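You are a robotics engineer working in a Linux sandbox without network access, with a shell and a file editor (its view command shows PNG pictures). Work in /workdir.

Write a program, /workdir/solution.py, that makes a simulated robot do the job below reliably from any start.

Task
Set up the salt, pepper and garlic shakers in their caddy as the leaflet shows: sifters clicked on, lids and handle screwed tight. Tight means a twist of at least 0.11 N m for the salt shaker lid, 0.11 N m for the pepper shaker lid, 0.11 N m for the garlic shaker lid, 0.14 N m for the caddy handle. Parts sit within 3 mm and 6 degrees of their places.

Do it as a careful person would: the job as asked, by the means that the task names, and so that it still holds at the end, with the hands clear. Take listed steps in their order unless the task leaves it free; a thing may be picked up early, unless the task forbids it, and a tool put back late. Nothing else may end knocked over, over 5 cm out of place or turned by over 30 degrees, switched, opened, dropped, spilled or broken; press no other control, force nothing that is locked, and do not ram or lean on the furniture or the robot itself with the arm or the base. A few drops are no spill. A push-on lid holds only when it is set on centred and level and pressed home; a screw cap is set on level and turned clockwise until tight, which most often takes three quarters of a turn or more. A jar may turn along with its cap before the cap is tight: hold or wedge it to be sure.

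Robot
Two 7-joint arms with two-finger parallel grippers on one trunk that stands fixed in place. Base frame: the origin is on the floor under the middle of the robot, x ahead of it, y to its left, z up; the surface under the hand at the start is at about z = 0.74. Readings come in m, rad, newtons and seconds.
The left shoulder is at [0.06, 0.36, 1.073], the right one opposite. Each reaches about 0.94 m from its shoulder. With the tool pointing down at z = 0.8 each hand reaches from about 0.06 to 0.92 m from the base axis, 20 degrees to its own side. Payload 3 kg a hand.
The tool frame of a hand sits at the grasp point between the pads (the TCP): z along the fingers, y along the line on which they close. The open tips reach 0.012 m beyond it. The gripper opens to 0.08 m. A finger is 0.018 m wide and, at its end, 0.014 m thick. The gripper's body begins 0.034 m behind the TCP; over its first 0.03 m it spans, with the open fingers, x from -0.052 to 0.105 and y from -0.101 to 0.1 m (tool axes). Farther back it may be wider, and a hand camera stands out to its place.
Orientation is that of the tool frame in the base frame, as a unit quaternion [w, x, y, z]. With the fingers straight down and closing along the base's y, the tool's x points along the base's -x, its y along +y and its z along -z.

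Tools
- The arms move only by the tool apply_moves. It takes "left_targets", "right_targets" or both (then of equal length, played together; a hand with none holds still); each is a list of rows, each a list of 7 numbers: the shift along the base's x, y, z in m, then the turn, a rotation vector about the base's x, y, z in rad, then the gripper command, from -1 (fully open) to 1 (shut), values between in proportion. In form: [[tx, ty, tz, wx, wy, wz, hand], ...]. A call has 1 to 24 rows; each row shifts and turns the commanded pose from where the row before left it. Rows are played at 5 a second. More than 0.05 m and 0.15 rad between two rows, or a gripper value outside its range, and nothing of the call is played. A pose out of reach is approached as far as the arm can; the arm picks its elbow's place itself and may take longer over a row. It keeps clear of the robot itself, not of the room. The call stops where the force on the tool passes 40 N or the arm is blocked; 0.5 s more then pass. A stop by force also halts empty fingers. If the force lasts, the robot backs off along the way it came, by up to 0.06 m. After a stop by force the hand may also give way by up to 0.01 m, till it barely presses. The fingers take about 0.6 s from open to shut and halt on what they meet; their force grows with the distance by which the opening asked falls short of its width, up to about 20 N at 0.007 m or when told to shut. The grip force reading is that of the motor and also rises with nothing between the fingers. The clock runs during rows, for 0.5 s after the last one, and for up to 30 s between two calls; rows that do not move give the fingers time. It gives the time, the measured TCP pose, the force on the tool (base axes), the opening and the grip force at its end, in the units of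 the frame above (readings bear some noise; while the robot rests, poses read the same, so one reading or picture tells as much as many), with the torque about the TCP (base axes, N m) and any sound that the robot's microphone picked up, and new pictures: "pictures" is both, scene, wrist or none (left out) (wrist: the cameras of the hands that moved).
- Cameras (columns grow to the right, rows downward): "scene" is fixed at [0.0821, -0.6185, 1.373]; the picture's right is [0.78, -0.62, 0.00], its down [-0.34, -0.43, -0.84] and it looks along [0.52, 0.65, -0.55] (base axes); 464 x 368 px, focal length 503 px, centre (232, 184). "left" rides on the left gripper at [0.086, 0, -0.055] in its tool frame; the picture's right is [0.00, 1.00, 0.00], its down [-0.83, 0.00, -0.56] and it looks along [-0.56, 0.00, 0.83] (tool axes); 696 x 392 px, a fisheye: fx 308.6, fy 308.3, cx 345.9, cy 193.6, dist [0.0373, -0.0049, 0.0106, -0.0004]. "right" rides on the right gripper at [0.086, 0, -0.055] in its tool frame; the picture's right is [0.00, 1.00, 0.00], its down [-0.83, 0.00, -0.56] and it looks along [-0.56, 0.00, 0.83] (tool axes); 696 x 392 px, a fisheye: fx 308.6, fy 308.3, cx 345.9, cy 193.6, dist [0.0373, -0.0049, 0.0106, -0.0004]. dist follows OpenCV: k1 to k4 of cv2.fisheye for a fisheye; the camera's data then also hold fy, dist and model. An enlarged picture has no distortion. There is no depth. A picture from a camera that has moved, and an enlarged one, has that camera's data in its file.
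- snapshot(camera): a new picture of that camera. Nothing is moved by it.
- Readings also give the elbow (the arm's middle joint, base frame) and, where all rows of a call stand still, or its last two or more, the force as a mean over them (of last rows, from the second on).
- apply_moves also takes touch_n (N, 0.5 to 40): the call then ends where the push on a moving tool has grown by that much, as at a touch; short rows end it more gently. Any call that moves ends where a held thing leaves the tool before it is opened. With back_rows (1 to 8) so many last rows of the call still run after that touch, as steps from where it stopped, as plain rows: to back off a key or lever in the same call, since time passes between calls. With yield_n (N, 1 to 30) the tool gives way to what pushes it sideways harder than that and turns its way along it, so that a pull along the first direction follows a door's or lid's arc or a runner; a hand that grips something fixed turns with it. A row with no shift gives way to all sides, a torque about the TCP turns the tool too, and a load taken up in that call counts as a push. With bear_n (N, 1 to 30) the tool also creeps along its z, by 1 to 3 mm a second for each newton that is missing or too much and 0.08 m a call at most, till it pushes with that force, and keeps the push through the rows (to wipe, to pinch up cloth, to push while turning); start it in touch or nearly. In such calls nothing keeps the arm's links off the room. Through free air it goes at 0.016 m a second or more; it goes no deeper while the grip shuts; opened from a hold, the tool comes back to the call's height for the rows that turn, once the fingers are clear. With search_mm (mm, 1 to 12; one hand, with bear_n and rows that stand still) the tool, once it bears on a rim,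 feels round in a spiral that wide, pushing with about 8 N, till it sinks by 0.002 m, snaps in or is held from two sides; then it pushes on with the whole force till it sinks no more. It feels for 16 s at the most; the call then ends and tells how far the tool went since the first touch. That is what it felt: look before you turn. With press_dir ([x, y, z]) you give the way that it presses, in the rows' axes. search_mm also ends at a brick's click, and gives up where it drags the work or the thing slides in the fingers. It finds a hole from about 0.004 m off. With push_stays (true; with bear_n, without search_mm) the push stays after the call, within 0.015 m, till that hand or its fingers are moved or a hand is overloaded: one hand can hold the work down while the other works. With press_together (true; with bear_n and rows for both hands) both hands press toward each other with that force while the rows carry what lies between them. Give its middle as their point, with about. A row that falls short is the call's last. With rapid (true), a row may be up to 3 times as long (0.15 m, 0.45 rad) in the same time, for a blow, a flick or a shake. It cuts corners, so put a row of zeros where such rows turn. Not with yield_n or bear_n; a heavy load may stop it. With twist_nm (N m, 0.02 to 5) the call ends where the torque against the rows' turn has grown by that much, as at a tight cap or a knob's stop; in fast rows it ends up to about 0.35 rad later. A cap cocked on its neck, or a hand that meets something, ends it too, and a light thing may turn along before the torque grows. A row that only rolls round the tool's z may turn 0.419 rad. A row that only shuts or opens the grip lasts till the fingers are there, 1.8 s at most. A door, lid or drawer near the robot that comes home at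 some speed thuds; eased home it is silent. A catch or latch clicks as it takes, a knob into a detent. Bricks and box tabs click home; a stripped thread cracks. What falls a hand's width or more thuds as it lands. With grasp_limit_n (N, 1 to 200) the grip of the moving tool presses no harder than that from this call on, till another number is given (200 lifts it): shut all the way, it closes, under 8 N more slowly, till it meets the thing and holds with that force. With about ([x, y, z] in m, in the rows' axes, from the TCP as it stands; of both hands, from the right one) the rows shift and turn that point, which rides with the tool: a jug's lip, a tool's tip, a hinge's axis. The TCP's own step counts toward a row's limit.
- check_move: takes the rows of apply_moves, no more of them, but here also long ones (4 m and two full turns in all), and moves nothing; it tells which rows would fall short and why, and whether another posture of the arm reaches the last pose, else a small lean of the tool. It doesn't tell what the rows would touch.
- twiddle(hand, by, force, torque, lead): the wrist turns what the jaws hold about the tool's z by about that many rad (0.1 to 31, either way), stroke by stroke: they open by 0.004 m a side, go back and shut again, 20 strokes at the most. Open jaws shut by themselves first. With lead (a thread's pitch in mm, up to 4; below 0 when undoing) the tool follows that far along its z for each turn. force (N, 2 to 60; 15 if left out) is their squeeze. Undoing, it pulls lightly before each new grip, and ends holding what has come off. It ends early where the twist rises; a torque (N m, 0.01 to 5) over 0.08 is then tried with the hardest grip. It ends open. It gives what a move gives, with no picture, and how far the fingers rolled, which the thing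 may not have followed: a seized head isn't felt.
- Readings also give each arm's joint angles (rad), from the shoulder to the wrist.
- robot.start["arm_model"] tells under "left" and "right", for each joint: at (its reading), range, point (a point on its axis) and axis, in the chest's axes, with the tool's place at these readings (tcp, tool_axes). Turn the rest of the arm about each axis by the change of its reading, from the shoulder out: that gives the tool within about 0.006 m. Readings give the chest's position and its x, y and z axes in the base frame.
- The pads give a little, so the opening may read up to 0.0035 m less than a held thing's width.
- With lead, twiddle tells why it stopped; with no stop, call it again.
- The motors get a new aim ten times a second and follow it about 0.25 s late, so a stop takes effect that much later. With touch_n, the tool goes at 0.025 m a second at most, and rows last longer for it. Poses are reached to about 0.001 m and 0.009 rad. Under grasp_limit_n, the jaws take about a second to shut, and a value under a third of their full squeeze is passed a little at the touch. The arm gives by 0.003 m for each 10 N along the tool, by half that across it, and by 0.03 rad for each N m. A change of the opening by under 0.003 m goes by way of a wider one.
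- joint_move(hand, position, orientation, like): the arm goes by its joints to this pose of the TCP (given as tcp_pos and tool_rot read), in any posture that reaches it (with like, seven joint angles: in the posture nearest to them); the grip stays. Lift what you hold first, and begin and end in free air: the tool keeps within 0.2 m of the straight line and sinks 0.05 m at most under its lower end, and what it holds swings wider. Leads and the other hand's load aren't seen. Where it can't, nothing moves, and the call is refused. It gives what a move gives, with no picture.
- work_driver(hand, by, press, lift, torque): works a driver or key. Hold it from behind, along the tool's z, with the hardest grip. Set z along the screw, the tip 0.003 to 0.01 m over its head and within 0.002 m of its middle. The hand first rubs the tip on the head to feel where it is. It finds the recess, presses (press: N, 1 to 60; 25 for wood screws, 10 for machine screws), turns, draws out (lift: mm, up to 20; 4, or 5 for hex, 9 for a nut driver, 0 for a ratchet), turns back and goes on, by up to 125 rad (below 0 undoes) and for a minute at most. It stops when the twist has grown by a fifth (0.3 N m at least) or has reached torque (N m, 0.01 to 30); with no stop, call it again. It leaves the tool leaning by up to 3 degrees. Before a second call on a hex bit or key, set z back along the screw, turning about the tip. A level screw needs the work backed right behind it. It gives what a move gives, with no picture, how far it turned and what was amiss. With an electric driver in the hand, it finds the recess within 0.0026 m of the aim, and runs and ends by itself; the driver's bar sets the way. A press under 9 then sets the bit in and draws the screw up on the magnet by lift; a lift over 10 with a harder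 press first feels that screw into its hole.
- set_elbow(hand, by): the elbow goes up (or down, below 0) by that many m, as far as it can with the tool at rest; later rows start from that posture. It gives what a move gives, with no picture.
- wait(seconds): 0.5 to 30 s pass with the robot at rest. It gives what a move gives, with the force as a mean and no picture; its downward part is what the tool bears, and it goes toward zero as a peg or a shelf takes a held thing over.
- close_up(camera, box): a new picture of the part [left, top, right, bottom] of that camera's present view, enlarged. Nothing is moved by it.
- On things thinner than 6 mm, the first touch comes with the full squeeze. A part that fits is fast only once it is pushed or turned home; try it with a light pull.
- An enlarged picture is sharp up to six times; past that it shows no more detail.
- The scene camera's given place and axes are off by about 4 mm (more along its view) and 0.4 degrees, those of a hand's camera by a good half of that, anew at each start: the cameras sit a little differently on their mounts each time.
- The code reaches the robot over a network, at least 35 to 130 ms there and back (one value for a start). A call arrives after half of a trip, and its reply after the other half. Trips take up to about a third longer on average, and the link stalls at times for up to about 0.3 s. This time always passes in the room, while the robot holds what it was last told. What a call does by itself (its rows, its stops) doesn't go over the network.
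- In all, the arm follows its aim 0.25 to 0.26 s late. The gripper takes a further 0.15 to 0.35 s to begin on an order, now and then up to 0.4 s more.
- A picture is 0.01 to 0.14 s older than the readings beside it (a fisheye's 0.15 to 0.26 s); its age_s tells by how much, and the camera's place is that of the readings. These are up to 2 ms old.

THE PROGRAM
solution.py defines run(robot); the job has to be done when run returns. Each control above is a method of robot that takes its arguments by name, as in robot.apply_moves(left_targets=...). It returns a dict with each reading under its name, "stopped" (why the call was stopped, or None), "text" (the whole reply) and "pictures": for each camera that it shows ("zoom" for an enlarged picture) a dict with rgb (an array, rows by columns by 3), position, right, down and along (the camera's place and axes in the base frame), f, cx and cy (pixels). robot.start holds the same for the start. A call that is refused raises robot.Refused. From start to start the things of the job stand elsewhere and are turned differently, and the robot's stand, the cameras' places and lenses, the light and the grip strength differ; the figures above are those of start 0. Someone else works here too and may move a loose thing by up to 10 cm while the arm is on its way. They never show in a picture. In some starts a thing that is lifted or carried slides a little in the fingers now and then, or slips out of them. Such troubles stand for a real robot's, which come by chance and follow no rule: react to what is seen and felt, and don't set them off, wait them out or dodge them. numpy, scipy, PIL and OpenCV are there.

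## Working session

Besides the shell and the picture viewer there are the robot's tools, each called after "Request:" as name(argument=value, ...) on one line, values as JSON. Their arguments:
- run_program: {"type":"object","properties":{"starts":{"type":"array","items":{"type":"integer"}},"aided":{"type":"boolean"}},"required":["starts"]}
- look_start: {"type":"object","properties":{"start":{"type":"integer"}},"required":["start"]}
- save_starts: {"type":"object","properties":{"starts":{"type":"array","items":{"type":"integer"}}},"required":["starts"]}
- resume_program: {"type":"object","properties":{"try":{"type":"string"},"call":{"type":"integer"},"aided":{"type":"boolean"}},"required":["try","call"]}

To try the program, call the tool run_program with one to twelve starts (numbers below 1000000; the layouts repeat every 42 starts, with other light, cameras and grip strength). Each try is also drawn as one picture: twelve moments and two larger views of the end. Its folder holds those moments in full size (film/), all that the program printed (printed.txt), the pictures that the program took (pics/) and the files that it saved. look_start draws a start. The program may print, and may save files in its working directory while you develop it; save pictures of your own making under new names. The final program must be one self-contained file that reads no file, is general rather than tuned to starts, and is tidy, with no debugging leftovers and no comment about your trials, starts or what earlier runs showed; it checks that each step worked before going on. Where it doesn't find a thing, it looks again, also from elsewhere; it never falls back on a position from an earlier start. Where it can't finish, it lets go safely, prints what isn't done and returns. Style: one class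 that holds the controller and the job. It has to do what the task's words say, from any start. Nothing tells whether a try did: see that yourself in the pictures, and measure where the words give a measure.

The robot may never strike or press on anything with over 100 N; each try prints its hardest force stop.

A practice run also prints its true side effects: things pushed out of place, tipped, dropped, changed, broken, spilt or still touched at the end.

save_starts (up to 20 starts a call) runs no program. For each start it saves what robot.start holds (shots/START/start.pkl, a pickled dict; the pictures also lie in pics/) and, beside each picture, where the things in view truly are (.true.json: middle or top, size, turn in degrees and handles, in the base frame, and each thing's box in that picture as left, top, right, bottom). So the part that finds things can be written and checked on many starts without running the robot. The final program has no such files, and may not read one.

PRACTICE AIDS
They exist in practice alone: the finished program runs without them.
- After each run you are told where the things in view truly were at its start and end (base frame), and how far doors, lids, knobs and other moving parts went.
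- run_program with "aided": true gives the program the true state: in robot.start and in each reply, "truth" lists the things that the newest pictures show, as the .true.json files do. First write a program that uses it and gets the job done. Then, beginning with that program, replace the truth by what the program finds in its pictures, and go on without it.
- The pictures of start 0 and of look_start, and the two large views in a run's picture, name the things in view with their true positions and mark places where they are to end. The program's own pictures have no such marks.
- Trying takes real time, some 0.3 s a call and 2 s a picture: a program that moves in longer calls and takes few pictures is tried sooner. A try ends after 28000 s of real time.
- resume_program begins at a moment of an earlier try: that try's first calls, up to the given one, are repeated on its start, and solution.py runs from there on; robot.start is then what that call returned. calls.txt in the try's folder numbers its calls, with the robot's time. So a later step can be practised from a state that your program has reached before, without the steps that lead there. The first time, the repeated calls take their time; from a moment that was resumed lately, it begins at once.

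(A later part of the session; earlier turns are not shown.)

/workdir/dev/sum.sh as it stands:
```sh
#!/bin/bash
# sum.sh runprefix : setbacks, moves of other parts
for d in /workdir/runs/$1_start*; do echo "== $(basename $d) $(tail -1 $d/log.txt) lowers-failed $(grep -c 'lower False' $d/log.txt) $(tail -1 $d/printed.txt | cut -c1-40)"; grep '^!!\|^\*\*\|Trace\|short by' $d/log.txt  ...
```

Request:
run_program(starts=[203,204,205,206,207,208,209,210,211,212,213,214])

```text
start 203: the program ran to its end; ended at 955 s after 354 calls; force stops 0; side effects: none; picture: runs/036_start203/film.png
truly, at the start (base frame, m): iron caddy middle [0.762, -0.011, 0.762], turned 0.0 degrees; salt shaker middle [0.757, 0.343, 0.763], turned -93.0 degrees; pepper shaker middle [0.785, 0.13, 0.795], turned -177.0 degrees; garlic shaker middle [0.706, 0.174, 0.795], turned 88.0 degrees; salt sifter middle [0.754, -0.143, 0.753], turned 125.0 degrees; salt shaker lid middle [0.769, -0.286, 0.762], turned -12.0 degrees; pepper sifter middle [0.869, -0.342, 0.754], turned 127.0 degrees; pepper shaker lid middle [0.753, -0.357, 0.76], turned 1.0 degrees; garlic sifter middle [0.6, -0.05, 0.745], turned -142.0 degrees; garlic shaker lid middle [0.866, -0.259, 0.762], turned 145.0 degrees; caddy handle middle [0.82, -0.123, 0.801], turned -140.0 degrees; shaker jar board middle [0.761, 0.197, 0.759], turned -96.0 degrees; shaker lid board middle [0.77, -0.247, 0.759], turned -90.0 degrees; teal towel middle [0.835, 0.402, 0.765], its own corners [[0.958, 0.378, 0.744], [0.862, 0.412, 0.741], [0.708, 0.452, 0.741], [0.858, 0.478, 0.741]], 19% lying open; orange t-shirt middle [0.876, -0.483, 0.772], its own corners (two of the hem, then the upper outer ends)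 [[0.869, -0.404, 0.741], [0.878, -0.476, 0.741], [0.776, -0.532, 0.741], [0.951, -0.428, 0.741]], the middle of its top edge [0.851, -0.567, 0.745], 20% lying open
truly, at the end (base frame, m): iron caddy middle [0.762, -0.011, 0.762], turned -1.0 degrees; salt shaker middle [0.689, -0.02, 0.797], turned -91.0 degrees; pepper shaker middle [0.761, -0.019, 0.797], turned 179.0 degrees; garlic shaker middle [0.834, -0.021, 0.797], turned 89.0 degrees; salt shaker lid middle [0.689, -0.02, 0.836], turned 145.0 degrees; pepper shaker lid middle [0.761, -0.019, 0.836], turned -86.0 degrees; garlic shaker lid middle [0.834, -0.021, 0.836], turned -10.0 degrees; caddy handle middle [0.762, 0.04, 0.832], turned -125.0 degrees
The shakers are in the caddy, the sifters are on, and the lids and the handle are tight.

start 204: the program ran to its end; ended at 783 s after 301 calls; force stops 0; side effects: none; picture: runs/036_start204/film.png
truly, at the start (base frame, m): iron caddy middle [0.753, -0.063, 0.762], turned -95.0 degrees; salt shaker middle [0.89, -0.084, 0.786], turned -14.0 degrees; pepper shaker middle [0.849, 0.198, 0.795], turned 172.0 degrees; garlic shaker middle [0.796, 0.107, 0.795], turned -129.0 degrees; salt sifter middle [0.608, -0.199, 0.745], turned -16.0 degrees; salt shaker lid middle [0.72, -0.394, 0.762], turned -122.0 degrees; pepper sifter middle [0.59, 0.016, 0.745], turned 97.0 degrees; pepper shaker lid middle [0.587, -0.072, 0.753], turned -72.0 degrees; garlic sifter middle [0.489, -0.265, 0.745], turned 61.0 degrees; garlic shaker lid middle [0.779, -0.295, 0.762], turned 175.0 degrees; caddy handle middle [0.681, -0.265, 0.81], turned 161.0 degrees; shaker lid board middle [0.77, -0.297, 0.759], turned -90.0 degrees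; shaker jar board middle [0.772, 0.147, 0.759], turned -91.0 degrees
truly, at the end (base frame, m): iron caddy middle [0.753, -0.063, 0.762], turned -95.0 degrees; salt shaker middle [0.75, 0.008, 0.797], turned -4.0 degrees; pepper shaker middle [0.745, -0.063, 0.797], turned 85.0 degrees; garlic shaker middle [0.737, -0.134, 0.797], turned -94.0 degrees; salt sifter middle [0.75, 0.008, 0.84], turned 93.0 degrees; salt shaker lid middle [0.75, 0.008, 0.836], turned 54.0 degrees; pepper sifter middle [0.745, -0.063, 0.84], turned 144.0 degrees; pepper shaker lid middle [0.745, -0.063, 0.836], turned 91.0 degrees; garlic sifter middle [0.737, -0.134, 0.84], turned 58.0 degrees; garlic shaker lid middle [0.737, -0.134, 0.836], turned 56.0 degrees; caddy handle middle [0.804, -0.068, 0.832], turned 176.0 degrees
The shakers are in the caddy, the sifters are on, and the lids and the handle are tight.

start 205: the program ran to its end; ended at 730 s after 267 calls; force stops 0; side effects: none; picture: runs/036_start205/film.png
truly, at the start (base frame, m): iron caddy middle [0.479, 0.046, 0.762], turned 175.0 degrees; salt shaker middle [0.648, 0.036, 0.786], turned -170.0 degrees; pepper shaker middle [0.657, 0.347, 0.786], turned -134.0 degrees; garlic shaker middle [0.748, 0.065, 0.786], turned 81.0 degrees; salt sifter middle [0.828, -0.296, 0.745], turned 18.0 degrees; salt shaker lid middle [0.744, -0.053, 0.753], turned 67.0 degrees; pepper sifter middle [0.618, -0.184, 0.754], turned 43.0 degrees; pepper shaker lid middle [0.405, -0.158, 0.753], turned -128.0 degrees; garlic sifter middle [0.755, -0.174, 0.754], turned 120.0 degrees; garlic shaker lid middle [0.671, -0.267, 0.762], turned 71.0 degrees; caddy handle middle [0.803, 0.003, 0.801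], turned -14.0 degrees; shaker jar board middle [0.675, 0.234, 0.759], turned -91.0 degrees; teal towel middle [0.734, 0.453, 0.765], its own corners [[0.858, 0.428, 0.744], [0.761, 0.462, 0.741], [0.608, 0.502, 0.741], [0.758, 0.528, 0.741]], 19% lying open; shaker lid board middle [0.67, -0.197, 0.759], turned -90.0 degrees; seasoning leaflet middle [0.941, 0.038, 0.873], turned -91.0 degrees
truly, at the end (base frame, m): iron caddy middle [0.479, 0.046, 0.762], turned 175.0 degrees; salt shaker middle [0.551, 0.048, 0.797], turned 174.0 degrees; pepper shaker middle [0.48, 0.055, 0.797], turned 174.0 degrees; garlic shaker middle [0.408, 0.062, 0.797], turned 86.0 degrees; salt shaker lid middle [0.551, 0.048, 0.836], turned -143.0 degrees; pepper shaker lid middle [0.48, 0.055, 0.836], turned 43.0 degrees; garlic shaker lid middle [0.408, 0.062, 0.836], turned -120.0 degrees; caddy handle middle [0.474, -0.005, 0.832], turned -15.0 degrees
The shakers are in the caddy, the sifters are on, and the lids and the handle are tight.

start 206: the program ran to its end; ended at 726 s after 264 calls; force stops 0; side effects: none; picture: runs/036_start206/film.png
truly, at the start (base frame, m): iron caddy middle [0.68, 0.075, 0.762], turned -90.0 degrees; salt shaker middle [0.717, 0.374, 0.792], turned -136.0 degrees; pepper shaker middle [0.821, 0.121, 0.786], turned -88.0 degrees; garlic shaker middle [0.531, 0.179, 0.786], turned 66.0 degrees; salt sifter middle [0.755, -0.064, 0.754], turned -4.0 degrees; salt shaker lid middle [0.726, -0.136, 0.762], turned -86.0 degrees; pepper sifter middle [0.556, 0.067, 0.745], turned -17.0 degrees; pepper shaker lid middle [0.736, -0.236, 0.762], turned 39.0 degrees; garlic sifter middle [0.794, 0.004, 0.745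], turned 28.0 degrees; garlic shaker lid middle [0.592, -0.229, 0.762], turned 174.0 degrees; caddy handle middle [0.556, -0.104, 0.801], turned 77.0 degrees; shaker jar board middle [0.739, 0.294, 0.759], turned -87.0 degrees; shaker lid board middle [0.72, -0.147, 0.759], turned -90.0 degrees; teal towel middle [0.784, 0.503, 0.765], its own corners [[0.908, 0.478, 0.744], [0.811, 0.512, 0.741], [0.658, 0.552, 0.741], [0.808, 0.578, 0.741]], 19% lying open
truly, at the end (base frame, m): iron caddy middle [0.68, 0.075, 0.762], turned -90.0 degrees; salt shaker middle [0.671, 0.147, 0.797], turned -179.0 degrees; pepper shaker middle [0.671, 0.075, 0.797], turned -180.0 degrees; garlic shaker middle [0.671, 0.003, 0.797], turned -1.0 degrees; salt shaker lid middle [0.671, 0.147, 0.836], turned 87.0 degrees; pepper shaker lid middle [0.671, 0.075, 0.836], turned -63.0 degrees; garlic shaker lid middle [0.671, 0.003, 0.836], turned -16.0 degrees; caddy handle middle [0.731, 0.075, 0.832], turned 82.0 degrees
The shakers are in the caddy, the sifters are on, and the lids and the handle are tight.

start 207: the program ran to its end; ended at 730 s after 255 calls; force stops 0; side effects: none; picture: runs/036_start207/film.png
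truly, at the start (base frame, m): iron caddy middle [0.627, 0.036, 0.762], turned -90.0 degrees; salt shaker middle [0.571, 0.304, 0.795], turned -162.0 degrees; pepper shaker middle [0.666, 0.336, 0.79], turned 113.0 degrees; garlic shaker middle [0.57, 0.192, 0.795], turned 133.0 degrees; salt sifter middle [0.634, -0.181, 0.754], turned 104.0 degrees; salt shaker lid middle [0.743, 0.002, 0.753], turned 50.0 degrees; pepper sifter middle [0.585, -0.26, 0.754], turned 39.0 degrees; pepper shaker lid middle [0.514, -0.113, 0.753], turned 93.0 degrees; garlic sifter middle [0.751, 0.079, 0.745], turned -19.0 degrees; garlic shaker lid middle [0.743, -0.104, 0.762], turned 176.0 degrees; caddy handle middle [0.887, -0.204, 0.801], turned 14.0 degrees; shaker jar board middle [0.67, 0.24, 0.759], turned -90.0 degrees; shaker lid board middle [0.67, -0.197, 0.759], turned -90.0 degrees; orange t-shirt middle [0.776, -0.433, 0.772], its own corners (two of the hem, then the upper outer ends) [[0.769, -0.354, 0.741], [0.778, -0.426, 0.741], [0.676, -0.481, 0.741], [0.851, -0.378, 0.741]], the middle of its top edge [0.752, -0.517, 0.745], 20% lying open; teal towel middle [0.734, 0.453, 0.765], its own corners [[0.858, 0.428, 0.744], [0.761, 0.462, 0.741], [0.608, 0.502, 0.741], [0.758, 0.528, 0.741]], 19% lying open; seasoning leaflet middle [0.939, 0.05, 0.873], turned -88.0 degrees
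truly, at the end (base frame, m): iron caddy middle [0.628, 0.036, 0.762], turned -90.0 degrees; salt shaker middle [0.618, 0.109, 0.797], turned 180.0 degrees; pepper shaker middle [0.619, 0.037, 0.797], turned -2.0 degrees; garlic shaker middle [0.618, -0.036, 0.797], turned 89.0 degrees; salt shaker lid middle [0.618, 0.109, 0.836], turned -36.0 degrees; pepper shaker lid middle [0.619, 0.037, 0.836], turned -11.0 degrees; garlic sifter middle [0.618, -0.036, 0.84], turned -9.0 degrees; garlic shaker lid middle [0.618, -0.036, 0.836], turned 66.0 degrees; caddy handle middle [0.679, 0.036, 0.832], turned 20.0 degrees
The shakers are in the caddy, the sifters are on, and the lids and the handle are tight.

start 208: the program ran to its end; ended at 718 s after 283 calls; force stops 0; side effects: none; picture: runs/036_start208/film.png
truly, at the start (base frame, m): iron caddy middle [0.68, -0.075, 0.762], turned -90.0 degrees; salt shaker middle [0.727, 0.285, 0.763], turned -98.0 degrees; pepper shaker middle [0.771, 0.083, 0.795], turned 76.0 degrees; garlic shaker middle [0.811, 0.187, 0.795], turned 38.0 degrees; salt sifter middle [0.774, -0.328, 0.754], turned -10.0 degrees; salt shaker lid middle [0.551, -0.13, 0.753], turned -121.0 degrees; pepper sifter middle [0.811, -0.149, 0.745], turned -171.0 degrees; pepper shaker lid middle [0.652, -0.386, 0.762], turned -105.0 degrees; garlic sifter middle [0.469, -0.213, 0.745], turned -148.0 degrees; garlic shaker lid middle [0.682, -0.235, 0.762], turned 5.0 degrees; caddy handle middle [0.479, -0.282, 0.801], turned 79.0 degrees; shaker jar board middle [0.72, 0.14, 0.759], turned -90.0 degrees; teal towel middle [0.784, 0.353, 0.765], its own corners [[0.908, 0.328, 0.744], [0.812, 0.362, 0.741],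 [0.658, 0.402, 0.741], [0.808, 0.428, 0.741]], 19% lying open
truly, at the end (base frame, m): iron caddy middle [0.68, -0.075, 0.762], turned -90.0 degrees; salt shaker middle [0.671, -0.003, 0.797], turned -90.0 degrees; pepper shaker middle [0.67, -0.075, 0.797], turned 90.0 degrees; garlic shaker middle [0.672, -0.147, 0.797], turned 1.0 degrees; salt sifter middle [0.671, -0.003, 0.84], turned 66.0 degrees; salt shaker lid middle [0.671, -0.003, 0.836], turned 109.0 degrees; pepper sifter middle [0.67, -0.075, 0.84], turned 166.0 degrees; pepper shaker lid middle [0.67, -0.075, 0.836], turned 70.0 degrees; garlic sifter middle [0.672, -0.147, 0.84], turned -150.0 degrees; garlic shaker lid middle [0.672, -0.147, 0.836], turned -165.0 degrees; caddy handle middle [0.731, -0.075, 0.832], turned 79.0 degrees
The shakers are in the caddy, the sifters are on, and the lids and the handle are tight.

start 209: the program ran to its end; ended at 804 s after 287 calls; force stops 0; side effects: none; picture: runs/036_start209/film.png
truly, at the start (base frame, m): iron caddy middle [0.707, -0.014, 0.762], turned 83.0 degrees; salt shaker middle [0.833, -0.078, 0.786], turned -164.0 degrees; pepper shaker middle [0.604, 0.16, 0.795], turned -121.0 degrees; garlic shaker middle [0.569, 0.272, 0.79], turned -29.0 degrees; salt sifter middle [0.532, 0.051, 0.745], turned -5.0 degrees; salt shaker lid middle [0.524, -0.226, 0.753], turned -8.0 degrees; pepper sifter middle [0.847, 0.064, 0.745], turned -19.0 degrees; pepper shaker lid middle [0.574, -0.148, 0.758], turned 38.0 degrees; garlic sifter middle [0.529, -0.041, 0.745], turned -81.0 degrees; garlic shaker lid middle [0.784, -0.275, 0.762], turned -52.0 degrees; caddy handle middle [0.637, -0.415, 0.754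], turned -176.0 degrees; shaker lid board middle [0.72, -0.247, 0.759], turned -90.0 degrees; shaker jar board middle [0.72, 0.19, 0.759], turned -90.0 degrees; orange t-shirt middle [0.826, -0.483, 0.772], its own corners (two of the hem, then the upper outer ends) [[0.819, -0.404, 0.741], [0.828, -0.476, 0.741], [0.726, -0.531, 0.741], [0.901, -0.428, 0.741]], the middle of its top edge [0.802, -0.567, 0.745], 20% lying open; teal towel middle [0.784, 0.403, 0.765], its own corners [[0.908, 0.378, 0.744], [0.811, 0.412, 0.741], [0.658, 0.452, 0.741], [0.808, 0.478, 0.741]], 19% lying open
truly, at the end (base frame, m): iron caddy middle [0.707, -0.014, 0.762], turned 82.0 degrees; salt shaker middle [0.707, -0.086, 0.797], turned 172.0 degrees; pepper shaker middle [0.716, -0.015, 0.797], turned -97.0 degrees; garlic shaker middle [0.725, 0.056, 0.797], turned -97.0 degrees; salt sifter middle [0.707, -0.086, 0.84], turned -116.0 degrees; salt shaker lid middle [0.707, -0.086, 0.836], turned -120.0 degrees; pepper sifter middle [0.716, -0.015, 0.84], turned 8.0 degrees; pepper shaker lid middle [0.716, -0.015, 0.836], turned 139.0 degrees; garlic sifter middle [0.725, 0.056, 0.84], turned -111.0 degrees; garlic shaker lid middle [0.725, 0.056, 0.836], turned 124.0 degrees; caddy handle middle [0.657, -0.007, 0.832], turned -54.0 degrees
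The shakers are in the caddy, the sifters are on, and the lids and the handle are tight.

start 210: the program ran to its end; ended at 860 s after 340 calls; force stops 0; side effects: none; picture: runs/036_start210/film.png
truly, at the start (base frame, m): iron caddy middle [0.63, -0.025, 0.762], turned -90.0 degrees; salt shaker middle [0.767, 0.056, 0.786], turned -171.0 degrees; pepper shaker middle [0.678, 0.327, 0.763], turned 14.0 degrees; garlic shaker middle [0.453, 0.151, 0.763], turned 89.0 degrees; salt sifter middle [0.53, -0.235, 0.752], turned -18.0 degrees; salt shaker lid middle [0.766, -0.243, 0.762], turned 113.0 degrees; pepper sifter middle [0.51, -0.074, 0.745], turned -143.0 degrees; pepper shaker lid middle [0.695, -0.256, 0.762], turned -105.0 degrees; garlic sifter middle [0.439, -0.158, 0.745], turned 157.0 degrees; garlic shaker lid middle [0.754, -0.02, 0.753], turned 46.0 degrees; caddy handle middle [0.569, -0.336, 0.81], turned 178.0 degrees; shaker jar board middle [0.67, 0.19, 0.759], turned -90.0 degrees; teal towel middle [0.734, 0.403, 0.765], its own corners [[0.858, 0.378, 0.744], [0.761, 0.412, 0.741], [0.608, 0.452, 0.741], [0.758, 0.478, 0.741]], 19% lying open; shaker lid board middle [0.67, -0.247, 0.759], turned -90.0 degrees; orange t-shirt middle [0.776, -0.483, 0.772], its own corners (two of the hem, then the upper outer ends) [[0.769, -0.404, 0.741], [0.778, -0.476, 0.741], [0.676, -0.531, 0.741], [0.851, -0.428, 0.741]], the middle of its top edge [0.752, -0.567, 0.745], 20% lying open; seasoning leaflet middle [0.934, -0.067, 0.873], turned -94.0 degrees
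truly, at the end (base frame, m): iron caddy middle [0.63, -0.025, 0.762], turned -90.0 degrees; salt shaker middle [0.621, 0.048, 0.797], turned -180.0 degrees; pepper shaker middle [0.622, -0.026, 0.797], turned -180.0 degrees; garlic shaker middle [0.622, -0.097, 0.797], turned -179.0 degrees; salt sifter middle [0.621, 0.048, 0.84], turned 130.0 degrees; salt shaker lid middle [0.621, 0.048, 0.836], turned 12.0 degrees; pepper sifter middle [0.622, -0.026, 0.84], turned -61.0 degrees; pepper shaker lid middle [0.622, -0.026, 0.836], turned 81.0 degrees; garlic sifter middle [0.622, -0.097, 0.84], turned 158.0 degrees; garlic shaker lid middle [0.622, -0.097, 0.836], turned 167.0 degrees; caddy handle middle [0.681, -0.025, 0.832], turned -108.0 degrees
The shakers are in the caddy, the sifters are on, and the lids and the handle are tight.

start 211: the program ran to its end; ended at 871 s after 333 calls; force stops 0; side effects: none; picture: runs/036_start211/film.png
truly, at the start (base frame, m): iron caddy middle [0.633, 0.038, 0.762], turned -91.0 degrees; salt shaker middle [0.66, 0.392, 0.763], turned -167.0 degrees; pepper shaker middle [0.757, 0.203, 0.795], turned 157.0 degrees; garlic shaker middle [0.509, 0.05, 0.786], turned -83.0 degrees; salt sifter middle [0.755, -0.069, 0.745], turned 9.0 degrees; salt shaker lid middle [0.752, -0.238, 0.762], turned 84.0 degrees; pepper sifter middle [0.747, 0.092, 0.745], turned 75.0 degrees; pepper shaker lid middle [0.568, -0.245, 0.762], turned 145.0 degrees; garlic sifter middle [0.522, -0.06, 0.745], turned 105.0 degrees; garlic shaker lid middle [0.833, -0.238, 0.753], turned 149.0 degrees; caddy handle middle [0.622, -0.372, 0.754], turned 177.0 degrees; shaker lid board middle [0.67, -0.197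, 0.759], turned -90.0 degrees; shaker jar board middle [0.672, 0.245, 0.759], turned -95.0 degrees; teal towel middle [0.735, 0.452, 0.765], its own corners [[0.858, 0.428, 0.744], [0.762, 0.462, 0.741], [0.608, 0.502, 0.741], [0.758, 0.528, 0.741]], 19% lying open
truly, at the end (base frame, m): iron caddy middle [0.633, 0.038, 0.762], turned -92.0 degrees; salt shaker middle [0.627, 0.11, 0.797], turned -1.0 degrees; pepper shaker middle [0.624, 0.038, 0.797], turned 178.0 degrees; garlic shaker middle [0.621, -0.034, 0.797], turned 178.0 degrees; salt sifter middle [0.627, 0.11, 0.84], turned 2.0 degrees; salt shaker lid middle [0.627, 0.11, 0.836], turned -26.0 degrees; pepper sifter middle [0.624, 0.038, 0.84], turned 124.0 degrees; pepper shaker lid middle [0.624, 0.038, 0.836], turned -35.0 degrees; garlic sifter middle [0.621, -0.034, 0.84], turned -165.0 degrees; garlic shaker lid middle [0.621, -0.034, 0.836], turned -103.0 degrees; caddy handle middle [0.684, 0.036, 0.832], turned 69.0 degrees
The shakers are in the caddy, the sifters are on, and the lids and the handle are tight.

start 212: the program ran to its end; ended at 823 s after 289 calls; force stops 0; side effects: none; picture: runs/036_start212/film.png
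truly, at the start (base frame, m): iron caddy middle [0.635, 0.001, 0.762], turned -89.0 degrees; salt shaker middle [0.72, 0.333, 0.765], turned -76.0 degrees; pepper shaker middle [0.505, -0.015, 0.786], turned 91.0 degrees; garlic shaker middle [0.613, 0.279, 0.791], turned 141.0 degrees; salt sifter middle [0.66, -0.204, 0.754], turned 34.0 degrees; salt shaker lid middle [0.705, -0.325, 0.762], turned -111.0 degrees; pepper sifter middle [0.758, -0.026, 0.745], turned 141.0 degrees; pepper shaker lid middle [0.765, -0.098, 0.753], turned -59.0 degrees; garlic sifter middle [0.545, -0.351, 0.754], turned 151.0 degrees; garlic shaker lid middle [0.795, 0.05, 0.753], turned 116.0 degrees; caddy handle middle [0.493, -0.098, 0.801], turned -150.0 degrees; shaker jar board middle [0.67, 0.19, 0.759], turned -90.0 degrees; shaker lid board middle [0.639, -0.262, 0.759], turned -84.0 degrees; teal towel middle [0.733, 0.404, 0.761], its own corners [[0.859, 0.377, 0.742], [0.766, 0.414, 0.741], [0.606, 0.453, 0.741], [0.764, 0.486, 0.742]], 20% lying open; orange t-shirt middle [0.776, -0.483, 0.772], its own corners (two of the hem, then the upper outer ends) [[0.769, -0.404, 0.741], [0.778, -0.476, 0.741], [0.676, -0.532, 0.741], [0.851, -0.428, 0.741]], the middle of its top edge [0.751, -0.567, 0.745], 20% lying open; seasoning leaflet middle [0.94, -0.025, 0.873], turned -90.0 degrees
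truly, at the end (base frame, m): iron caddy middle [0.635, 0.001, 0.762], turned -89.0 degrees; salt shaker middle [0.624, 0.073, 0.797], turned 0.0 degrees; pepper shaker middle [0.627, 0.0, 0.797], turned 92.0 degrees; garlic shaker middle [0.627, -0.071, 0.797], turned 93.0 degrees; salt shaker lid middle [0.624, 0.073, 0.836], turned 159.0 degrees; pepper shaker lid middle [0.627, 0.0, 0.836], turned 165.0 degrees; garlic shaker lid middle [0.627, -0.071, 0.836], turned -140.0 degrees; caddy handle middle [0.686, 0.002, 0.832], turned -147.0 degrees
The shakers are in the caddy, the sifters are on, and the lids and the handle are tight.

start 213: the program ran to its end; ended at 729 s after 278 calls; force stops 0; side effects: none; picture: runs/036_start213/film.png
truly, at the start (base frame, m): iron caddy middle [0.636, 0.05, 0.762], turned -91.0 degrees; salt shaker middle [0.474, 0.136, 0.786], turned 129.0 degrees; pepper shaker middle [0.762, 0.287, 0.795], turned 108.0 degrees; garlic shaker middle [0.489, 0.272, 0.786], turned 78.0 degrees; salt sifter middle [0.629, -0.289, 0.754], turned -90.0 degrees; salt shaker lid middle [0.551, -0.27, 0.762], turned 94.0 degrees; pepper sifter middle [0.659, -0.138, 0.754], turned -56.0 degrees; pepper shaker lid middle [0.517, -0.042, 0.753], turned -18.0 degrees; garlic sifter middle [0.509, 0.051, 0.745], turned 23.0 degrees; garlic shaker lid middle [0.771, -0.082, 0.759], turned -16.0 degrees; caddy handle middle [0.39, -0.192, 0.801], turned -150.0 degrees; shaker jar board middle [0.684, 0.245, 0.759], turned -92.0 degrees; teal towel middle [0.734, 0.453, 0.765], its own corners [[0.858, 0.428, 0.744], [0.761, 0.462, 0.741], [0.608, 0.502, 0.741], [0.758, 0.528, 0.741]], 19% lying open; shaker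 lid board middle [0.67, -0.197, 0.759], turned -90.0 degrees; orange t-shirt middle [0.776, -0.433, 0.772], its own corners (two of the hem, then the upper outer ends) [[0.769, -0.354, 0.741], [0.778, -0.426, 0.741], [0.676, -0.481, 0.741], [0.851, -0.378, 0.741]], the middle of its top edge [0.752, -0.517, 0.745], 20% lying open
truly, at the end (base frame, m): iron caddy middle [0.637, 0.05, 0.762], turned -91.0 degrees; salt shaker middle [0.629, 0.122, 0.797], turned 87.0 degrees; pepper shaker middle [0.627, 0.05, 0.797], turned -2.0 degrees; garlic shaker middle [0.626, -0.022, 0.797], turned 87.0 degrees; salt shaker lid middle [0.629, 0.122, 0.836], turned -90.0 degrees; pepper shaker lid middle [0.627, 0.05, 0.836], turned -128.0 degrees; garlic sifter middle [0.626, -0.022, 0.84], turned 95.0 degrees; garlic shaker lid middle [0.626, -0.022, 0.836], turned 85.0 degrees; caddy handle middle [0.688, 0.049, 0.832], turned -147.0 degrees
The shakers are in the caddy, the sifters are on, and the lids and the handle are tight.

start 214: the program ran to its end; ended at 853 s after 287 calls; force stops 0; side effects: none; picture: runs/036_start214/film.png
truly, at the start (base frame, m): iron caddy middle [0.63, 0.025, 0.762], turned 6.0 degrees; salt shaker middle [0.696, 0.196, 0.795], turned 108.0 degrees; pepper shaker middle [0.765, 0.095, 0.763], turned -7.0 degrees; garlic shaker middle [0.749, 0.352, 0.786], turned 113.0 degrees; salt sifter middle [0.793, -0.021, 0.745], turned 149.0 degrees; salt shaker lid middle [0.829, 0.012, 0.753], turned 84.0 degrees; pepper sifter middle [0.571, -0.211, 0.75], turned -171.0 degrees; pepper shaker lid middle [0.76, -0.11, 0.762], turned 49.0 degrees; garlic sifter middle [0.657, -0.115, 0.754], turned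 -35.0 degrees; garlic shaker lid middle [0.649, -0.263, 0.762], turned 100.0 degrees; caddy handle middle [0.566, -0.097, 0.801], turned -9.0 degrees; shaker jar board middle [0.701, 0.235, 0.759], turned -90.0 degrees; teal towel middle [0.784, 0.453, 0.765], its own corners [[0.908, 0.428, 0.744], [0.811, 0.462, 0.741], [0.658, 0.502, 0.741], [0.808, 0.528, 0.741]], 19% lying open; shaker lid board middle [0.72, -0.197, 0.759], turned -90.0 degrees
truly, at the end (base frame, m): iron caddy middle [0.63, 0.026, 0.762], turned 5.0 degrees; salt shaker middle [0.56, 0.009, 0.797], turned 5.0 degrees; pepper shaker middle [0.631, 0.016, 0.797], turned 94.0 degrees; garlic shaker middle [0.702, 0.023, 0.797], turned 95.0 degrees; salt sifter middle [0.56, 0.009, 0.84], turned -20.0 degrees; salt shaker lid middle [0.56, 0.009, 0.836], turned -122.0 degrees; pepper sifter middle [0.631, 0.016, 0.84], turned 54.0 degrees; pepper shaker lid middle [0.631, 0.016, 0.836], turned 173.0 degrees; garlic sifter middle [0.702, 0.023, 0.84], turned -39.0 degrees; garlic shaker lid middle [0.702, 0.023, 0.836], turned -85.0 degrees; caddy handle middle [0.625, 0.076, 0.832], turned -8.0 degrees
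The shakers are in the caddy, the sifters are on, and the lids and the handle are tight.
```

```bash
cd /workdir && dev/sum.sh 036 200 8 | head -80
```

```text
== 036_start203 end 954.5 cpu 234 wall 2040 elbow 0.39 0.47 lowers-failed 0 The shakers are in the caddy, the sifter
== 036_start204 end 782.8 cpu 126 wall 1657 elbow 0.38 0.40 lowers-failed 1 The shakers are in the caddy, the sifter
!! #125 [246] grasp: the fingers did not close on the salt sifter best 0.00
== 036_start205 end 730.1 cpu 131 wall 1588 elbow 0.36 0.37 lowers-failed 0 The shakers are in the caddy, the sifter
!! #229 [587] note: the caddy handle slipped out of the fingers best 0.00
== 036_start206 end 725.7 cpu 149 wall 1625 elbow 0.37 0.37 lowers-failed 0 The shakers are in the caddy, the sifter
!! #80 [184] grasp: the fingers did not close on the salt sifter best 0.00
== 036_start207 end 730.3 cpu 127 wall 1591 elbow 0.36 0.36 lowers-failed 0 The shakers are in the caddy, the sifter
== 036_start208 end 718.1 cpu 110 wall 1597 elbow 0.38 0.42 lowers-failed 0 The shakers are in the caddy, the sifter
== 036_start209 end 803.9 cpu 148 wall 1722 elbow 0.38 0.42 lowers-failed 0 The shakers are in the caddy, the sifter
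== 036_start210 end 860.1 cpu 134 wall 1713 elbow 0.37 0.35 lowers-failed 0 The shakers are in the caddy, the sifter
!! #107 [218] inspect: the garlic shaker is not where it was best 0.44
== 036_start211 end 871.2 cpu 160 wall 1725 elbow 0.36 0.38 lowers-failed 0 The shakers are in the caddy, the sifter
== 036_start212 end 823.1 cpu 193 wall 1844 elbow 0.40 0.39 lowers-failed 0 The shakers are in the caddy, the sifter
== 036_start213 end 729.3 cpu 111 wall 1563 elbow 0.36 0.36 lowers-failed 2 The shakers are in the caddy, the sifter
!! #48 [98] note: the pepper shaker slipped out of the fingers best 0.00
== 036_start214 end 852.7 cpu 242 wall 1837 elbow 0.37 0.37 lowers-failed 0 The shakers are in the caddy, the sifter
```

```bash
cd /workdir && cat src/p1_geometry.py src/p2_vision.py
```

```text
"""Sets up the salt, pepper and garlic shakers in their caddy, as the leaflet shows.

The hand cameras find every part by fitting the outline of its shape to the edges in
the pictures. Grasps are chosen on a height map of the table. Lengths are in metres,
except in the tables of shapes, and poses are 4 x 4 matrices in the base frame.
"""
from contextlib import suppress
from functools import cache
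from itertools import product
from operator import itemgetter
from types import SimpleNamespace

import cv2
import numpy as np
from scipy.spatial import ConvexHull
from scipy.spatial.transform import Rotation

MM = 0.001
TABLE = 0.74
BOARD = 0.009
UP = np.array([0.0, 0.0, 1.0])
SIDE = {'left': 1, 'right': -1}
OTHER = {'left': 'right', 'right': 'left'}
SPICES = ('salt', 'pepper', 'garlic')

# What lies inside an edge: a spice's colour in print, that colour in glossy plastic (add GLOSSY),
# something dark, the handle's wood, its ferrule, or anything at all.
BLUE, RED, GREEN, GLOSSY, DARK, WALNUT, BRASS, ANY = 0, 1, 2, 3, 6, 7, 8, 9
WOOD = (0.19, -0.25)
COLOUR = dict(zip(SPICES, (BLUE, RED, GREEN)))

# Shapes, in mm. A part's frame has its origin in the middle of its base and z along its axis.
# Round parts are given as (height, radius) from the base up.
PROFILE = {
    'sifter': [(0, 17.3), (9.8, 17.45), (11, 16.3)],
    'lid': [(0, 21.65), (24.3, 21.55), (27, 18.8)],
    'handle': [(0, 13.25), (17.7, 13.35), (18, 12.45), (59.3, 8.75), (95, 10.9), (101, 14.85), (116, 14.85),
               (123, 9.9)],
}
HEIGHT = {'jar': 0.092, 'sifter': 0.011, 'lid': 0.027, 'handle': 0.123, 'caddy': 0.044, 'pads': 0}
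BORE = {'sifter': 16.0, 'lid': 19.1}
LABEL = SimpleNamespace(plane=23.3, half=18.0, foot=32.3, band=54.4, top=65.35)
FILLING = SimpleNamespace(half=19.5, foot=4.2, wide=20, shoulder=68, radius=13.35, neck=76, top=89.6)
# The caddy's x runs from the salt's pocket to the garlic's, its y from the labels to the stud.
POCKET = {spice: np.array([x, -9, 11]) * MM for spice, x in zip(SPICES, (-72, 0, 72))}
STUD = np.array([0, 50.9, 30.5]) * MM
TAG = SimpleNamespace(half=30.0, low=(-65.6, 21.2), high=(-45.2, 37.1))
RIM = SimpleNamespace(z=39.55, back=24.75, end=105.3, pocket=26.45)
STUD_PROFILE = [(0, 3), (13.2, 3)]
# The straight edges of an open finger's dark pad, in the tool frame.
PAD_LINES = np.array([[(9, 49.5, 10.19), (9, 41.5, 10.02)], [(9, 49.36, -4.5), (9, 49.24, 8.5)],
                      [(-8, 48.16, -5), (8, 48.17, -5)], [(-9, 40.5, -4.46), (-9, 47.5, -4.67)]])
# The hand camera's nominal pose in the tool frame.
MOUNT = np.array([[0, -0.82698, -0.56223, 0.0857], [1, 0, 0, 0], [0, -0.56223, 0.82698, -0.0542], [0, 0, 0, 1]])


# ---------------------------------------------------------------- geometry

def unit(v):
    return v / np.maximum(np.linalg.norm(v, axis=-1, keepdims=True), 1e-12)


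def wrap(angle):
    return (angle + np.pi) % (2 * np.pi) - np.pi


def turn(vector):
    return cv2.Rodrigues(np.asarray(vector, float))[0]


def turn_vector(matrix):
    return Rotation.from_matrix(matrix).as_rotvec()


def swing(a, b):
    """The shortest turn, as a vector, from direction a to direction b."""
    normal = np.cross(a, b)
    if np.linalg.norm(normal) < 1e-9:
        normal = np.cross(a, [0.6, 0.8, 0.1]) * 1e-9
    return unit(normal) * np.arctan2(np.linalg.norm(normal), a @ b)


def frame(rotation=np.eye(3), position=(0, 0, 0)):
    pose = np.eye(4)
    pose[:3, :3], pose[:3, 3] = rotation, position
    return pose


def moved(pose, shift):
    return frame(pose[:3, :3], pose[:3, 3] + shift)


def turned(pose, vector, about):
    rotation = turn(vector)
    return frame(rotation @ pose[:3, :3], about + rotation @ (pose[:3, 3] - about))


def place(pose, points):
    return np.asarray(points) @ pose[:3, :3].T + pose[:3, 3]


def local(pose, points):
    return (np.asarray(points) - pose[:3, 3]) @ pose[:3, :3]


def tilt(pose):
    return np.arccos(np.clip(pose[2, 2], -1, 1))


def middle(kind, pose):
    return place(pose, UP * HEIGHT[kind] / 2)


def ring(count):
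    angles = np.arange(count) * 2 * np.pi / count
    return np.column_stack([np.cos(angles), np.sin(angles), np.zeros(count)])


def box(xs, ys, zs):
    return np.array(list(product(xs, ys, zs)), float) * MM


def drum(radius, low, high):
    return np.vstack([ring(12) * radius + UP * z for z in (low, high)]) * MM


def blocks(kind):
    """A part as a few convex blocks, each given by its corners."""
    if kind == 'caddy':
        return [box((-106, 106), (-55, 25), (0, 40)), box((-106, 106), (-69, -55), (0, 30)),
                box((-19, 19), (25, 69), (0, 11)), drum(11, 0, 44) + STUD * [1, 1, 0]]
    if kind == 'jar':
        return [box((-23, 23), (-23, 23), (0, 71)), drum(16, 71, 92)]
    if kind == 'handle':
        return [drum(12, 0, 85), drum(15, 85, 123)]
    return [drum(PROFILE[kind][0][1], 0, HEIGHT[kind] / MM)]


def resting(kind, pose, level=TABLE):
    """The pose, raised or lowered until the part stands on the given level."""
    return moved(pose, UP * (level - place(pose, np.vstack(blocks(kind)))[:, 2].min()))


def gripper_blocks(opening):
    """The two pads, the two upper fingers, and the body with the camera, in the tool frame."""
    w = opening / 2 / MM
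    pad = box((-9, 9), (w, w + 14.5), (-9, 12.5))
    finger = box((-11, 11), (w + 2, w + 17), (-38, -9))
    finger[::2, 1] += 10 * MM
    mirror = [1, -1, 1]
    return [pad, pad * mirror, finger, finger * mirror,
            box((-23, 23), (-103, 103), (-120, -34)), box((-54, -23), (-10, 10), (-86, -45)),
            box((73, 110), (-15, 15), (-88, -44)), box((23, 110), (-15, 15), (-100, -65)),
            box((-47, 47), (-47, 47), (-200, -110))]


def solids(convex):
    """The planes that bound a list of convex blocks, and the row at which each block's begin."""
    far_below = box((0, 1), (0, 1), (-9001, -9000))
    planes = [np.unique(ConvexHull(block).equations.round(6), axis=0) for block in convex or [far_below]]
    return SimpleNamespace(planes=np.vstack(planes), starts=np.cumsum([0] + [len(p) for p in planes[:-1]]))


NOTHING = solids([])


def gaps(others, points):
    """How far each point lies outside each of the solids."""
    return np.maximum.reduceat(points @ others.planes[:, :3].T + others.planes[:, 3], others.starts, -1)


def hidden(others, eye, points):
    """Which points lie behind one of the solids, or within a millimetre of that."""
    near, far = (p @ others.planes[:, :3].T + others.planes[:, 3] - MM for p in (eye, points))
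    crossing = near / (near - far + 1e-12)
    enter = np.maximum.reduceat(np.where(near > 0, np.where(far > 0, 1, crossing), 0), others.starts, -1)
    leave = np.minimum.reduceat(np.where((near <= 0) & (far > 0), crossing, 1), others.starts, -1)
    return (enter < leave).any(-1)

# ---------------------------------------------------------------- pictures

def chroma(rgb):
    """Log red over green, log blue over green, and log brightness."""
    logs = np.log(rgb + 4)
    return logs[..., 0] - logs[..., 1], logs[..., 2] - logs[..., 1], logs.mean(-1)


def tints(rgb):
    """How blue, red and green each pixel is, from 0 to 1."""
    a, b, _ = chroma(rgb)
    pure = np.stack([1.5 * np.minimum(b, -a), np.minimum(a, a + 1.5 * b), 1.5 * np.minimum(-a, -b)], -1)
    return np.clip((pure - 0.05) / 0.4, 0, 1)


def features(rgb):
    """For each kind of edge but the last, a value that falls across it from the inside out."""
    a, b, light = chroma(rgb)
    off_wood = (np.stack([a, b], -1) - WOOD) @ [[-0.7, 0.7, -0.85], [0.7, 0.7, -0.5]]
    off_wood = np.clip(off_wood / 0.25, 0, 1) * np.interp(np.hypot(a, b), [0.05, 0.11], [0.3, 0.7])[..., None]
    pure = tints(rgb)
    rest = np.stack([-2 * light, np.minimum(6 * a + 2.2 * b, 2.2), np.clip(-2.5 * b - 0.8, 0, 1)], -1)
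    return np.concatenate([pure, off_wood + 0.45 * pure, rest], -1)


def white_balance(pictures):
    """Gains that give the wood, which fills most of these pictures, its usual colour."""
    a, b, _ = chroma(np.concatenate([p['rgb'][::3, ::3] for p in pictures]).astype('f4'))
    wood = (a - b > 0.25) & (a - b < 0.8)
    return np.exp([WOOD[0] - np.median(a[wood]), 0, WOOD[1] - np.median(b[wood])]).astype('f4')


def make_view(picture, gains, camera, hand_blocks=()):
    """A picture with its camera's pose and a mask of what neither the hand nor the lens's rim hides."""
    view = SimpleNamespace(
        rgb=cv2.GaussianBlur(picture['rgb'].astype('f4') * gains, (0, 0), 0.7),
        pose=camera, eye=camera[:3, 3], dist=picture.get('dist'),
        focal=np.array([picture['f'], picture.get('fy', picture['f'])]),
        centre=np.array([picture['cx'], picture['cy']]) - 0.5)
    mask = np.ones(view.rgb.shape[:2], 'u1')
    for block in hand_blocks:
        if local(camera, block)[:, 2].min() > 0.01:
            cv2.fillConvexPoly(mask, cv2.convexHull(np.round(project(view, block)).astype('i4')), 0)
    if view.dist is not None:
        rows, columns = np.ogrid[:mask.shape[0], :mask.shape[1]]
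        mask[np.hypot(columns - view.centre[0], rows - view.centre[1]) > 1.1 * view.focal[0]] = 0
    mask[[0, -1]] = mask[:, [0, -1]] = 0
    view.mask = cv2.erode(mask, np.ones((7, 7))) > 0
    return view


def fisheye_factor(view, angle):
    return np.polyval([*view.dist[::-1], 1], angle ** 2)


def project(view, points):
    p = local(view.pose, points)
    if view.dist is None:
        scale = 1 / np.maximum(p[..., 2], 1e-3)
    else:
        off_axis = np.hypot(p[..., 0], p[..., 1]) + 1e-12
        angle = np.arctan2(off_axis, p[..., 2])
        scale = angle * fisheye_factor(view, np.minimum(angle, 1.3)) / off_axis
    return p[..., :2] * scale[..., None] * view.focal + view.centre


def on_level(view, pixels, z):
    """Where the rays through pixels meet the height z."""
    xy = (np.asarray(pixels) - view.centre) / view.focal
    if view.dist is not None:
        angle = radius = np.linalg.norm(xy, axis=-1, keepdims=True) + 1e-12
        for _ in range(5):
            angle = radius / fisheye_factor(view, angle)
        xy = xy * np.tan(np.minimum(angle, 1.5)) / radius
    rays = np.concatenate([xy, np.ones_like(xy[..., :1])], -1) @ view.pose[:3, :3].T
    return view.eye + rays * (z - view.eye[2]) / np.minimum(rays[..., 2:], -1e-3)


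def sample(image, pixels):
    grid = np.ascontiguousarray(pixels, 'f4')
    return cv2.remap(image, grid, None, cv2.INTER_LINEAR, borderMode=cv2.BORDER_REPLICATE)


def shows(view, points):
    pixels = np.clip(project(view, points), 0, np.array(view.mask.shape[::-1]) - 1).astype(int)
    return view.mask[pixels[..., 1], pixels[..., 0]]


# ---------------------------------------------------------------- outlines
# An outline is an array with a row for each edge point: its place, the edge's direction
# (the inside lies to the left of it), and what the inside looks like.

def edge_rows(points, directions, inside):
    return np.column_stack([points, unit(directions), np.broadcast_to(inside, len(points))])


def path_edges(corners, inside, spacing=3):
    """Edge points along a path through corners given in mm."""
    rows = []
    for a, b in zip(np.array(corners[:-1], float), np.array(corners[1:], float)):
        length = np.linalg.norm(b - a)
        steps = np.linspace(1.5 / length, 1 - 1.5 / length, int(length / spacing) + 1)[:, None]
        rows.append(edge_rows((a + (b - a) * steps) * MM, np.tile(b - a, (len(steps), 1)), inside))
    return np.vstack(rows)


def circle_edges(radius, z, inside, count, sense=1):
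    spokes = ring(count)
    return edge_rows((spokes * radius + UP * z) * MM, sense * np.cross(UP, spokes), inside)


def silhouette(profile, eye, inside):
    """The outline of a round part seen from eye, without what the part itself hides."""
    z, r = np.array(profile, float).T * MM
    spokes = ring(int(10 + 1.8 * r.max() / MM))
    slope = np.diff(r) / np.diff(z)
    facing = (spokes @ eye)[:, None] - r[:-1] - slope * (eye[2] - z[:-1]) > 0
    facing = np.column_stack([np.full(len(spokes), eye[2] < z[0]), facing,
                              np.full(len(spokes), eye[2] > z[-1])])
    i, k = np.nonzero(facing[:, 1:] != facing[:, :-1])
    points = [spokes[i] * r[k, None] + UP * z[k, None]]
    directions = [np.cross(UP, spokes[i]) * np.where(facing[i, k + 1], 1, -1)[:, None]]
    heights = np.arange(z[0] + 1.2 * MM, z[-1] - MM, 2.5 * MM)
    k = np.searchsorted(z, heights) - 1
    radii = np.interp(heights, z, r)
    cosine = (radii + slope[k] * (eye[2] - heights)) / max(np.hypot(*eye[:2]), 1e-6)
    side = np.abs(cosine) < 0.97
    for sense in (1, -1):
        angle = np.arctan2(eye[1], eye[0]) + sense * np.arccos(cosine[side])
        out = np.column_stack([np.cos(angle), np.sin(angle), 0 * angle])
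        points.append(out * radii[side, None] + UP * heights[side, None])
        directions.append(sense * (out * slope[k][side, None] + UP))
    points, directions = np.vstack(points), np.vstack(directions)
    rays = eye - points
    along = (np.r_[z, heights] - points[:, 2:]) / (rays[:, 2:] + 1e-12)
    miss = np.linalg.norm(points[:, None, :2] + along[..., None] * rays[:, None, :2], axis=2) - np.r_[r, radii]
    free = miss.min(1) > -0.05 * MM
    return edge_rows(points[free], directions[free], inside)


def jar_face(colour):
    y, x = -LABEL.plane, LABEL.half
    band = [(-x, y, LABEL.band), (x, y, LABEL.band), (x, y, LABEL.top), (-x, y, LABEL.top)]
    paper = [band[0], (-x, y, LABEL.foot), (x, y, LABEL.foot), band[1]]
    return np.vstack([path_edges(band + band[:1], colour, 2.5), path_edges(paper, ANY, 5)])


def caddy_tags():
    rows = []
    for spice in SPICES:
        left, right = POCKET[spice][0] / MM + np.array([-1, 1]) * TAG.half
        corners = [(left, *TAG.low), (right, *TAG.low), (right, *TAG.high), (left, *TAG.high)]
        rows.append(path_edges(corners + corners[:1], COLOUR[spice], 4))
    return np.vstack(rows)


def caddy_rim():
    x, y, z = RIM.end, RIM.back, RIM.z
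    paths = [[(x, -34, z), (x, y, z), (-x, y, z), (-x, -34, z)]]
    paths += [SQUARE * RIM.pocket + [*pocket[:2] / MM, z] for pocket in POCKET.values()]
    return np.vstack([path_edges(path, ANY, 6) for path in paths])


SQUARE = np.array([(1, 1, 0), (-1, 1, 0), (-1, -1, 0), (1, -1, 0), (1, 1, 0)])
PAD_EDGES = np.vstack([path_edges(line, DARK, 0.8) for line in [*PAD_LINES, *PAD_LINES[:, ::-1] * [1, -1, 1]]])
JAR_FACES = {colour: jar_face(colour) for colour in COLOUR.values()}
JAR_FOOT = path_edges([(x, -FILLING.half, FILLING.foot) for x in (-16, 16)], ANY)
JAR_SHOULDER = path_edges(SQUARE * FILLING.wide + UP * FILLING.shoulder, ANY, 3)
CADDY_TAGS = caddy_tags()
CADDY_RIM = caddy_rim()


def facing_quarters(eye, least):
    """The turns that bring a jar's first face to each of those that face eye by at least that cosine."""
    quarters = [turn(UP * k * np.pi / 2) for k in range(4)]
    return [q for q in quarters if -unit(eye @ q - np.array([0, -LABEL.plane, LABEL.band]) * MM)[1] > least]


def outline(kind, colour, view, pose):
    """The edges of a part that face a camera and are large enough for it, in the part's frame."""
    eye = local(pose, view.eye)
    pixel = np.linalg.norm(eye) / view.focal[0]
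    close = bool(pixel < 0.5 * MM)
    rows = [np.zeros((0, 7))]
    if kind == 'pads':
        rows.append(PAD_EDGES)
    elif kind == 'caddy':
        if unit(eye - CADDY_TAGS[:, :3].mean(0)) @ [0, -0.62, 0.79] > 0.2:
            rows.append(CADDY_TAGS)
        rows.append(CADDY_RIM)
        if close:
            rows.append(silhouette(STUD_PROFILE, eye - STUD, ANY) + [*STUD, 0, 0, 0, 0])
    elif kind == 'jar':
        face = np.vstack([JAR_FACES[colour], *[JAR_FOOT] * close])
        for quarter in facing_quarters(eye, max(0.08, pixel / (4.5 * MM))):
            rows.append(edge_rows(face[:, :3] @ quarter.T, face[:, 3:6] @ quarter.T, face[:, 6]))
        steep = unit(eye - UP * HEIGHT[kind])[2]
        if steep > 0.4:
            rows += [circle_edges(FILLING.radius, FILLING.top, ANY, 24), *[JAR_SHOULDER] * bool(steep > 0.95)]
        elif close:
            neck = silhouette([(FILLING.neck, FILLING.radius), (FILLING.top, FILLING.radius)], eye, ANY)
            rows.append(neck[neck[:, 2] > FILLING.neck * MM])
    elif kind == 'handle':
        z = PROFILE[kind][1][0]
        body, collar = silhouette(PROFILE[kind], eye, WALNUT), circle_edges(12.45, 18, BRASS, 32, sense=-1)
        body[body[:, 2] < (z + 0.1) * MM, 6] = BRASS
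        rows += [body, collar[unit(collar[:, :2]) @ unit(eye - UP * z * MM)[:2] > 0.2]]
    else:
        rows.append(silhouette(PROFILE[kind], eye, colour + GLOSSY))
        if kind == 'sifter' and eye[2] > 0.04 and close:
            rows.append(circle_edges(1.7, HEIGHT[kind] / MM, DARK, 8))
    return np.vstack(rows)


# ---------------------------------------------------------------- fitting

def find_edges(view, others, pose, edges, reach):
    """Seeks the picture's edge across each point of an outline, up to reach away.

    Returns the points in view, their outward normals, the edges' offsets along these,
    how clear each edge is (0 to 1), the size of a pixel there and the kind of each edge.
    """
    points = place(pose, edges[:, :3])
    keep = shows(view, points) & ~hidden(others, view.eye, points)
    points, edges = points[keep], edges[keep]
    if not len(points):
        return (points, points, *np.zeros((4, 0)))
    inside = edges[:, 6].astype(int)
    normals = unit(np.cross(edges[:, 3:6] @ pose[:3, :3].T, view.eye - points))
    pixels = project(view, points)
    across = project(view, points + normals * MM) - pixels
    pixel = MM / np.linalg.norm(across, axis=1)
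    span = max(reach / np.median(pixel), 1.5)
    step = max(span / 24, 0.75, 0.12 * MM / np.median(pixel))
    count = int(np.ceil(span / step))
    offsets = np.arange(-count - 3, count + 4) * step
    rgb = sample(view.rgb, pixels[:, None] + unit(across)[:, None] * offsets[:, None])
    rise = np.linalg.norm(rgb[:, 2:] - rgb[:, :-2], axis=2)
    rows = np.arange(len(points))
    value, logs = features(rgb)[rows, :, np.minimum(inside, BRASS)], np.log(rgb + 12)
    change = logs[:, 1:-5] - logs[:, 5:-1]
    contrast, seeking = np.abs(change).max(2), inside[:, None]
    fall = np.where(seeking == ANY, 3 * contrast, value[:, :-6] - value[:, 6:])
    fall = np.maximum(fall, (seeking == WALNUT) * (change @ [-1, -0.5, 1.5]))
    if reach < 1.5 * MM:
        glare = (np.ptp(logs[:, :-6], axis=2) < 0.2) & (rgb[:, :-6].min(2) > 100)
        fall = np.maximum(fall, (GLOSSY <= seeking) * (seeking < DARK) * glare * 2 * contrast)
    fall = np.clip(fall, 0, 1) * ((rise[:, 2:-2] >= rise[:, 1:-3]) & (rise[:, 2:-2] >= rise[:, 3:-1]))
    best = np.argmax(fall * rise[:, 2:-2] ** 0.2 / (1 + (offsets[3:-3] / span) ** 2), axis=1)
    clear = np.clip(fall[rows, best] / 0.2 - 0.4, 0, 1)
    before, peak, after = (rise[rows, best + k] for k in (1, 2, 3))
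    fraction = np.clip((after - before) / np.maximum(2 * (2 * peak - before - after), 1e-6), -0.5, 0.5)
    return points, normals, (offsets[best + 3] + fraction * step) * pixel, clear, pixel, inside


def robust_step(rows, offsets, weights, scale, stiffness, drift):
    """The change of pose that meets most offsets, under a prior from which it has drifted so far."""
    step = np.zeros(6)
    for width in (3, 1.5, 1):
        w = weights / (1 + ((offsets - rows @ step) / (scale * width)) ** 2) ** 2
        step = np.linalg.solve((rows.T * w) @ rows + stiffness, (rows.T * w) @ offsets - stiffness @ drift)
    return step


LOOSE = (0.03, 0.03, 0.03, 0.5, 0.5, 0.5)
LEVEL = (0.03, 0.03, 0.002, 1e-3, 1e-3, 0.5)
FLAT = (0.03, 0.03, 1e-5, 1e-4, 1e-4, 0.5)
CLOSE_REACHES = (4, 3, 2, 1.2, 0.8, 0.5, 0.4)


def fit(views, kind, colour, pose, reaches, others=NOTHING, spread=LOOSE, axes=np.eye(3)):
    """Fits a part's outline to views, seeking edges within each of reaches (mm) in turn.

    spread is how far the pose may be off, as shifts and turns along axes. Returns the pose
    and its support: about the share of the outline in view that lies on edges.
    """
    basis = np.kron(np.eye(2), axes)
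    stiffness = basis @ np.diag(np.array(spread) ** -2.0) @ basis.T
    drift = np.zeros(6)
    for reach in reaches:
        found = [find_edges(view, others, pose, outline(kind, colour, view, pose), reach * MM)
                 for view in views]
        points, normals, offsets, clear, pixel, inside = map(np.concatenate, zip(*found))
        if clear.sum() < 6:
            return pose, 0.0
        centre = middle(kind, pose)
        rows = np.hstack([normals, np.cross(points - centre, normals)])
        scale = np.maximum(reach * MM / 2.5, pixel)
        faint = (inside == ANY) & (kind == 'jar')
        trust = clear * np.where(faint, np.minimum(np.maximum(1.5 * MM, 3 * pixel) / (reach * MM), 1) ** 3, 1)
        step = robust_step(rows, offsets, trust / scale ** 2, scale, stiffness, drift)
        pose, drift = moved(turned(pose, step[3:], centre), step[:3]), drift + step
    met = clear * (np.abs(offsets - rows @ step) < 0.25 * MM + 0.6 * pixel)
    worth = np.where(faint, 0.35, 1)
    return pose, met @ worth / (worth.sum() + 15)
```

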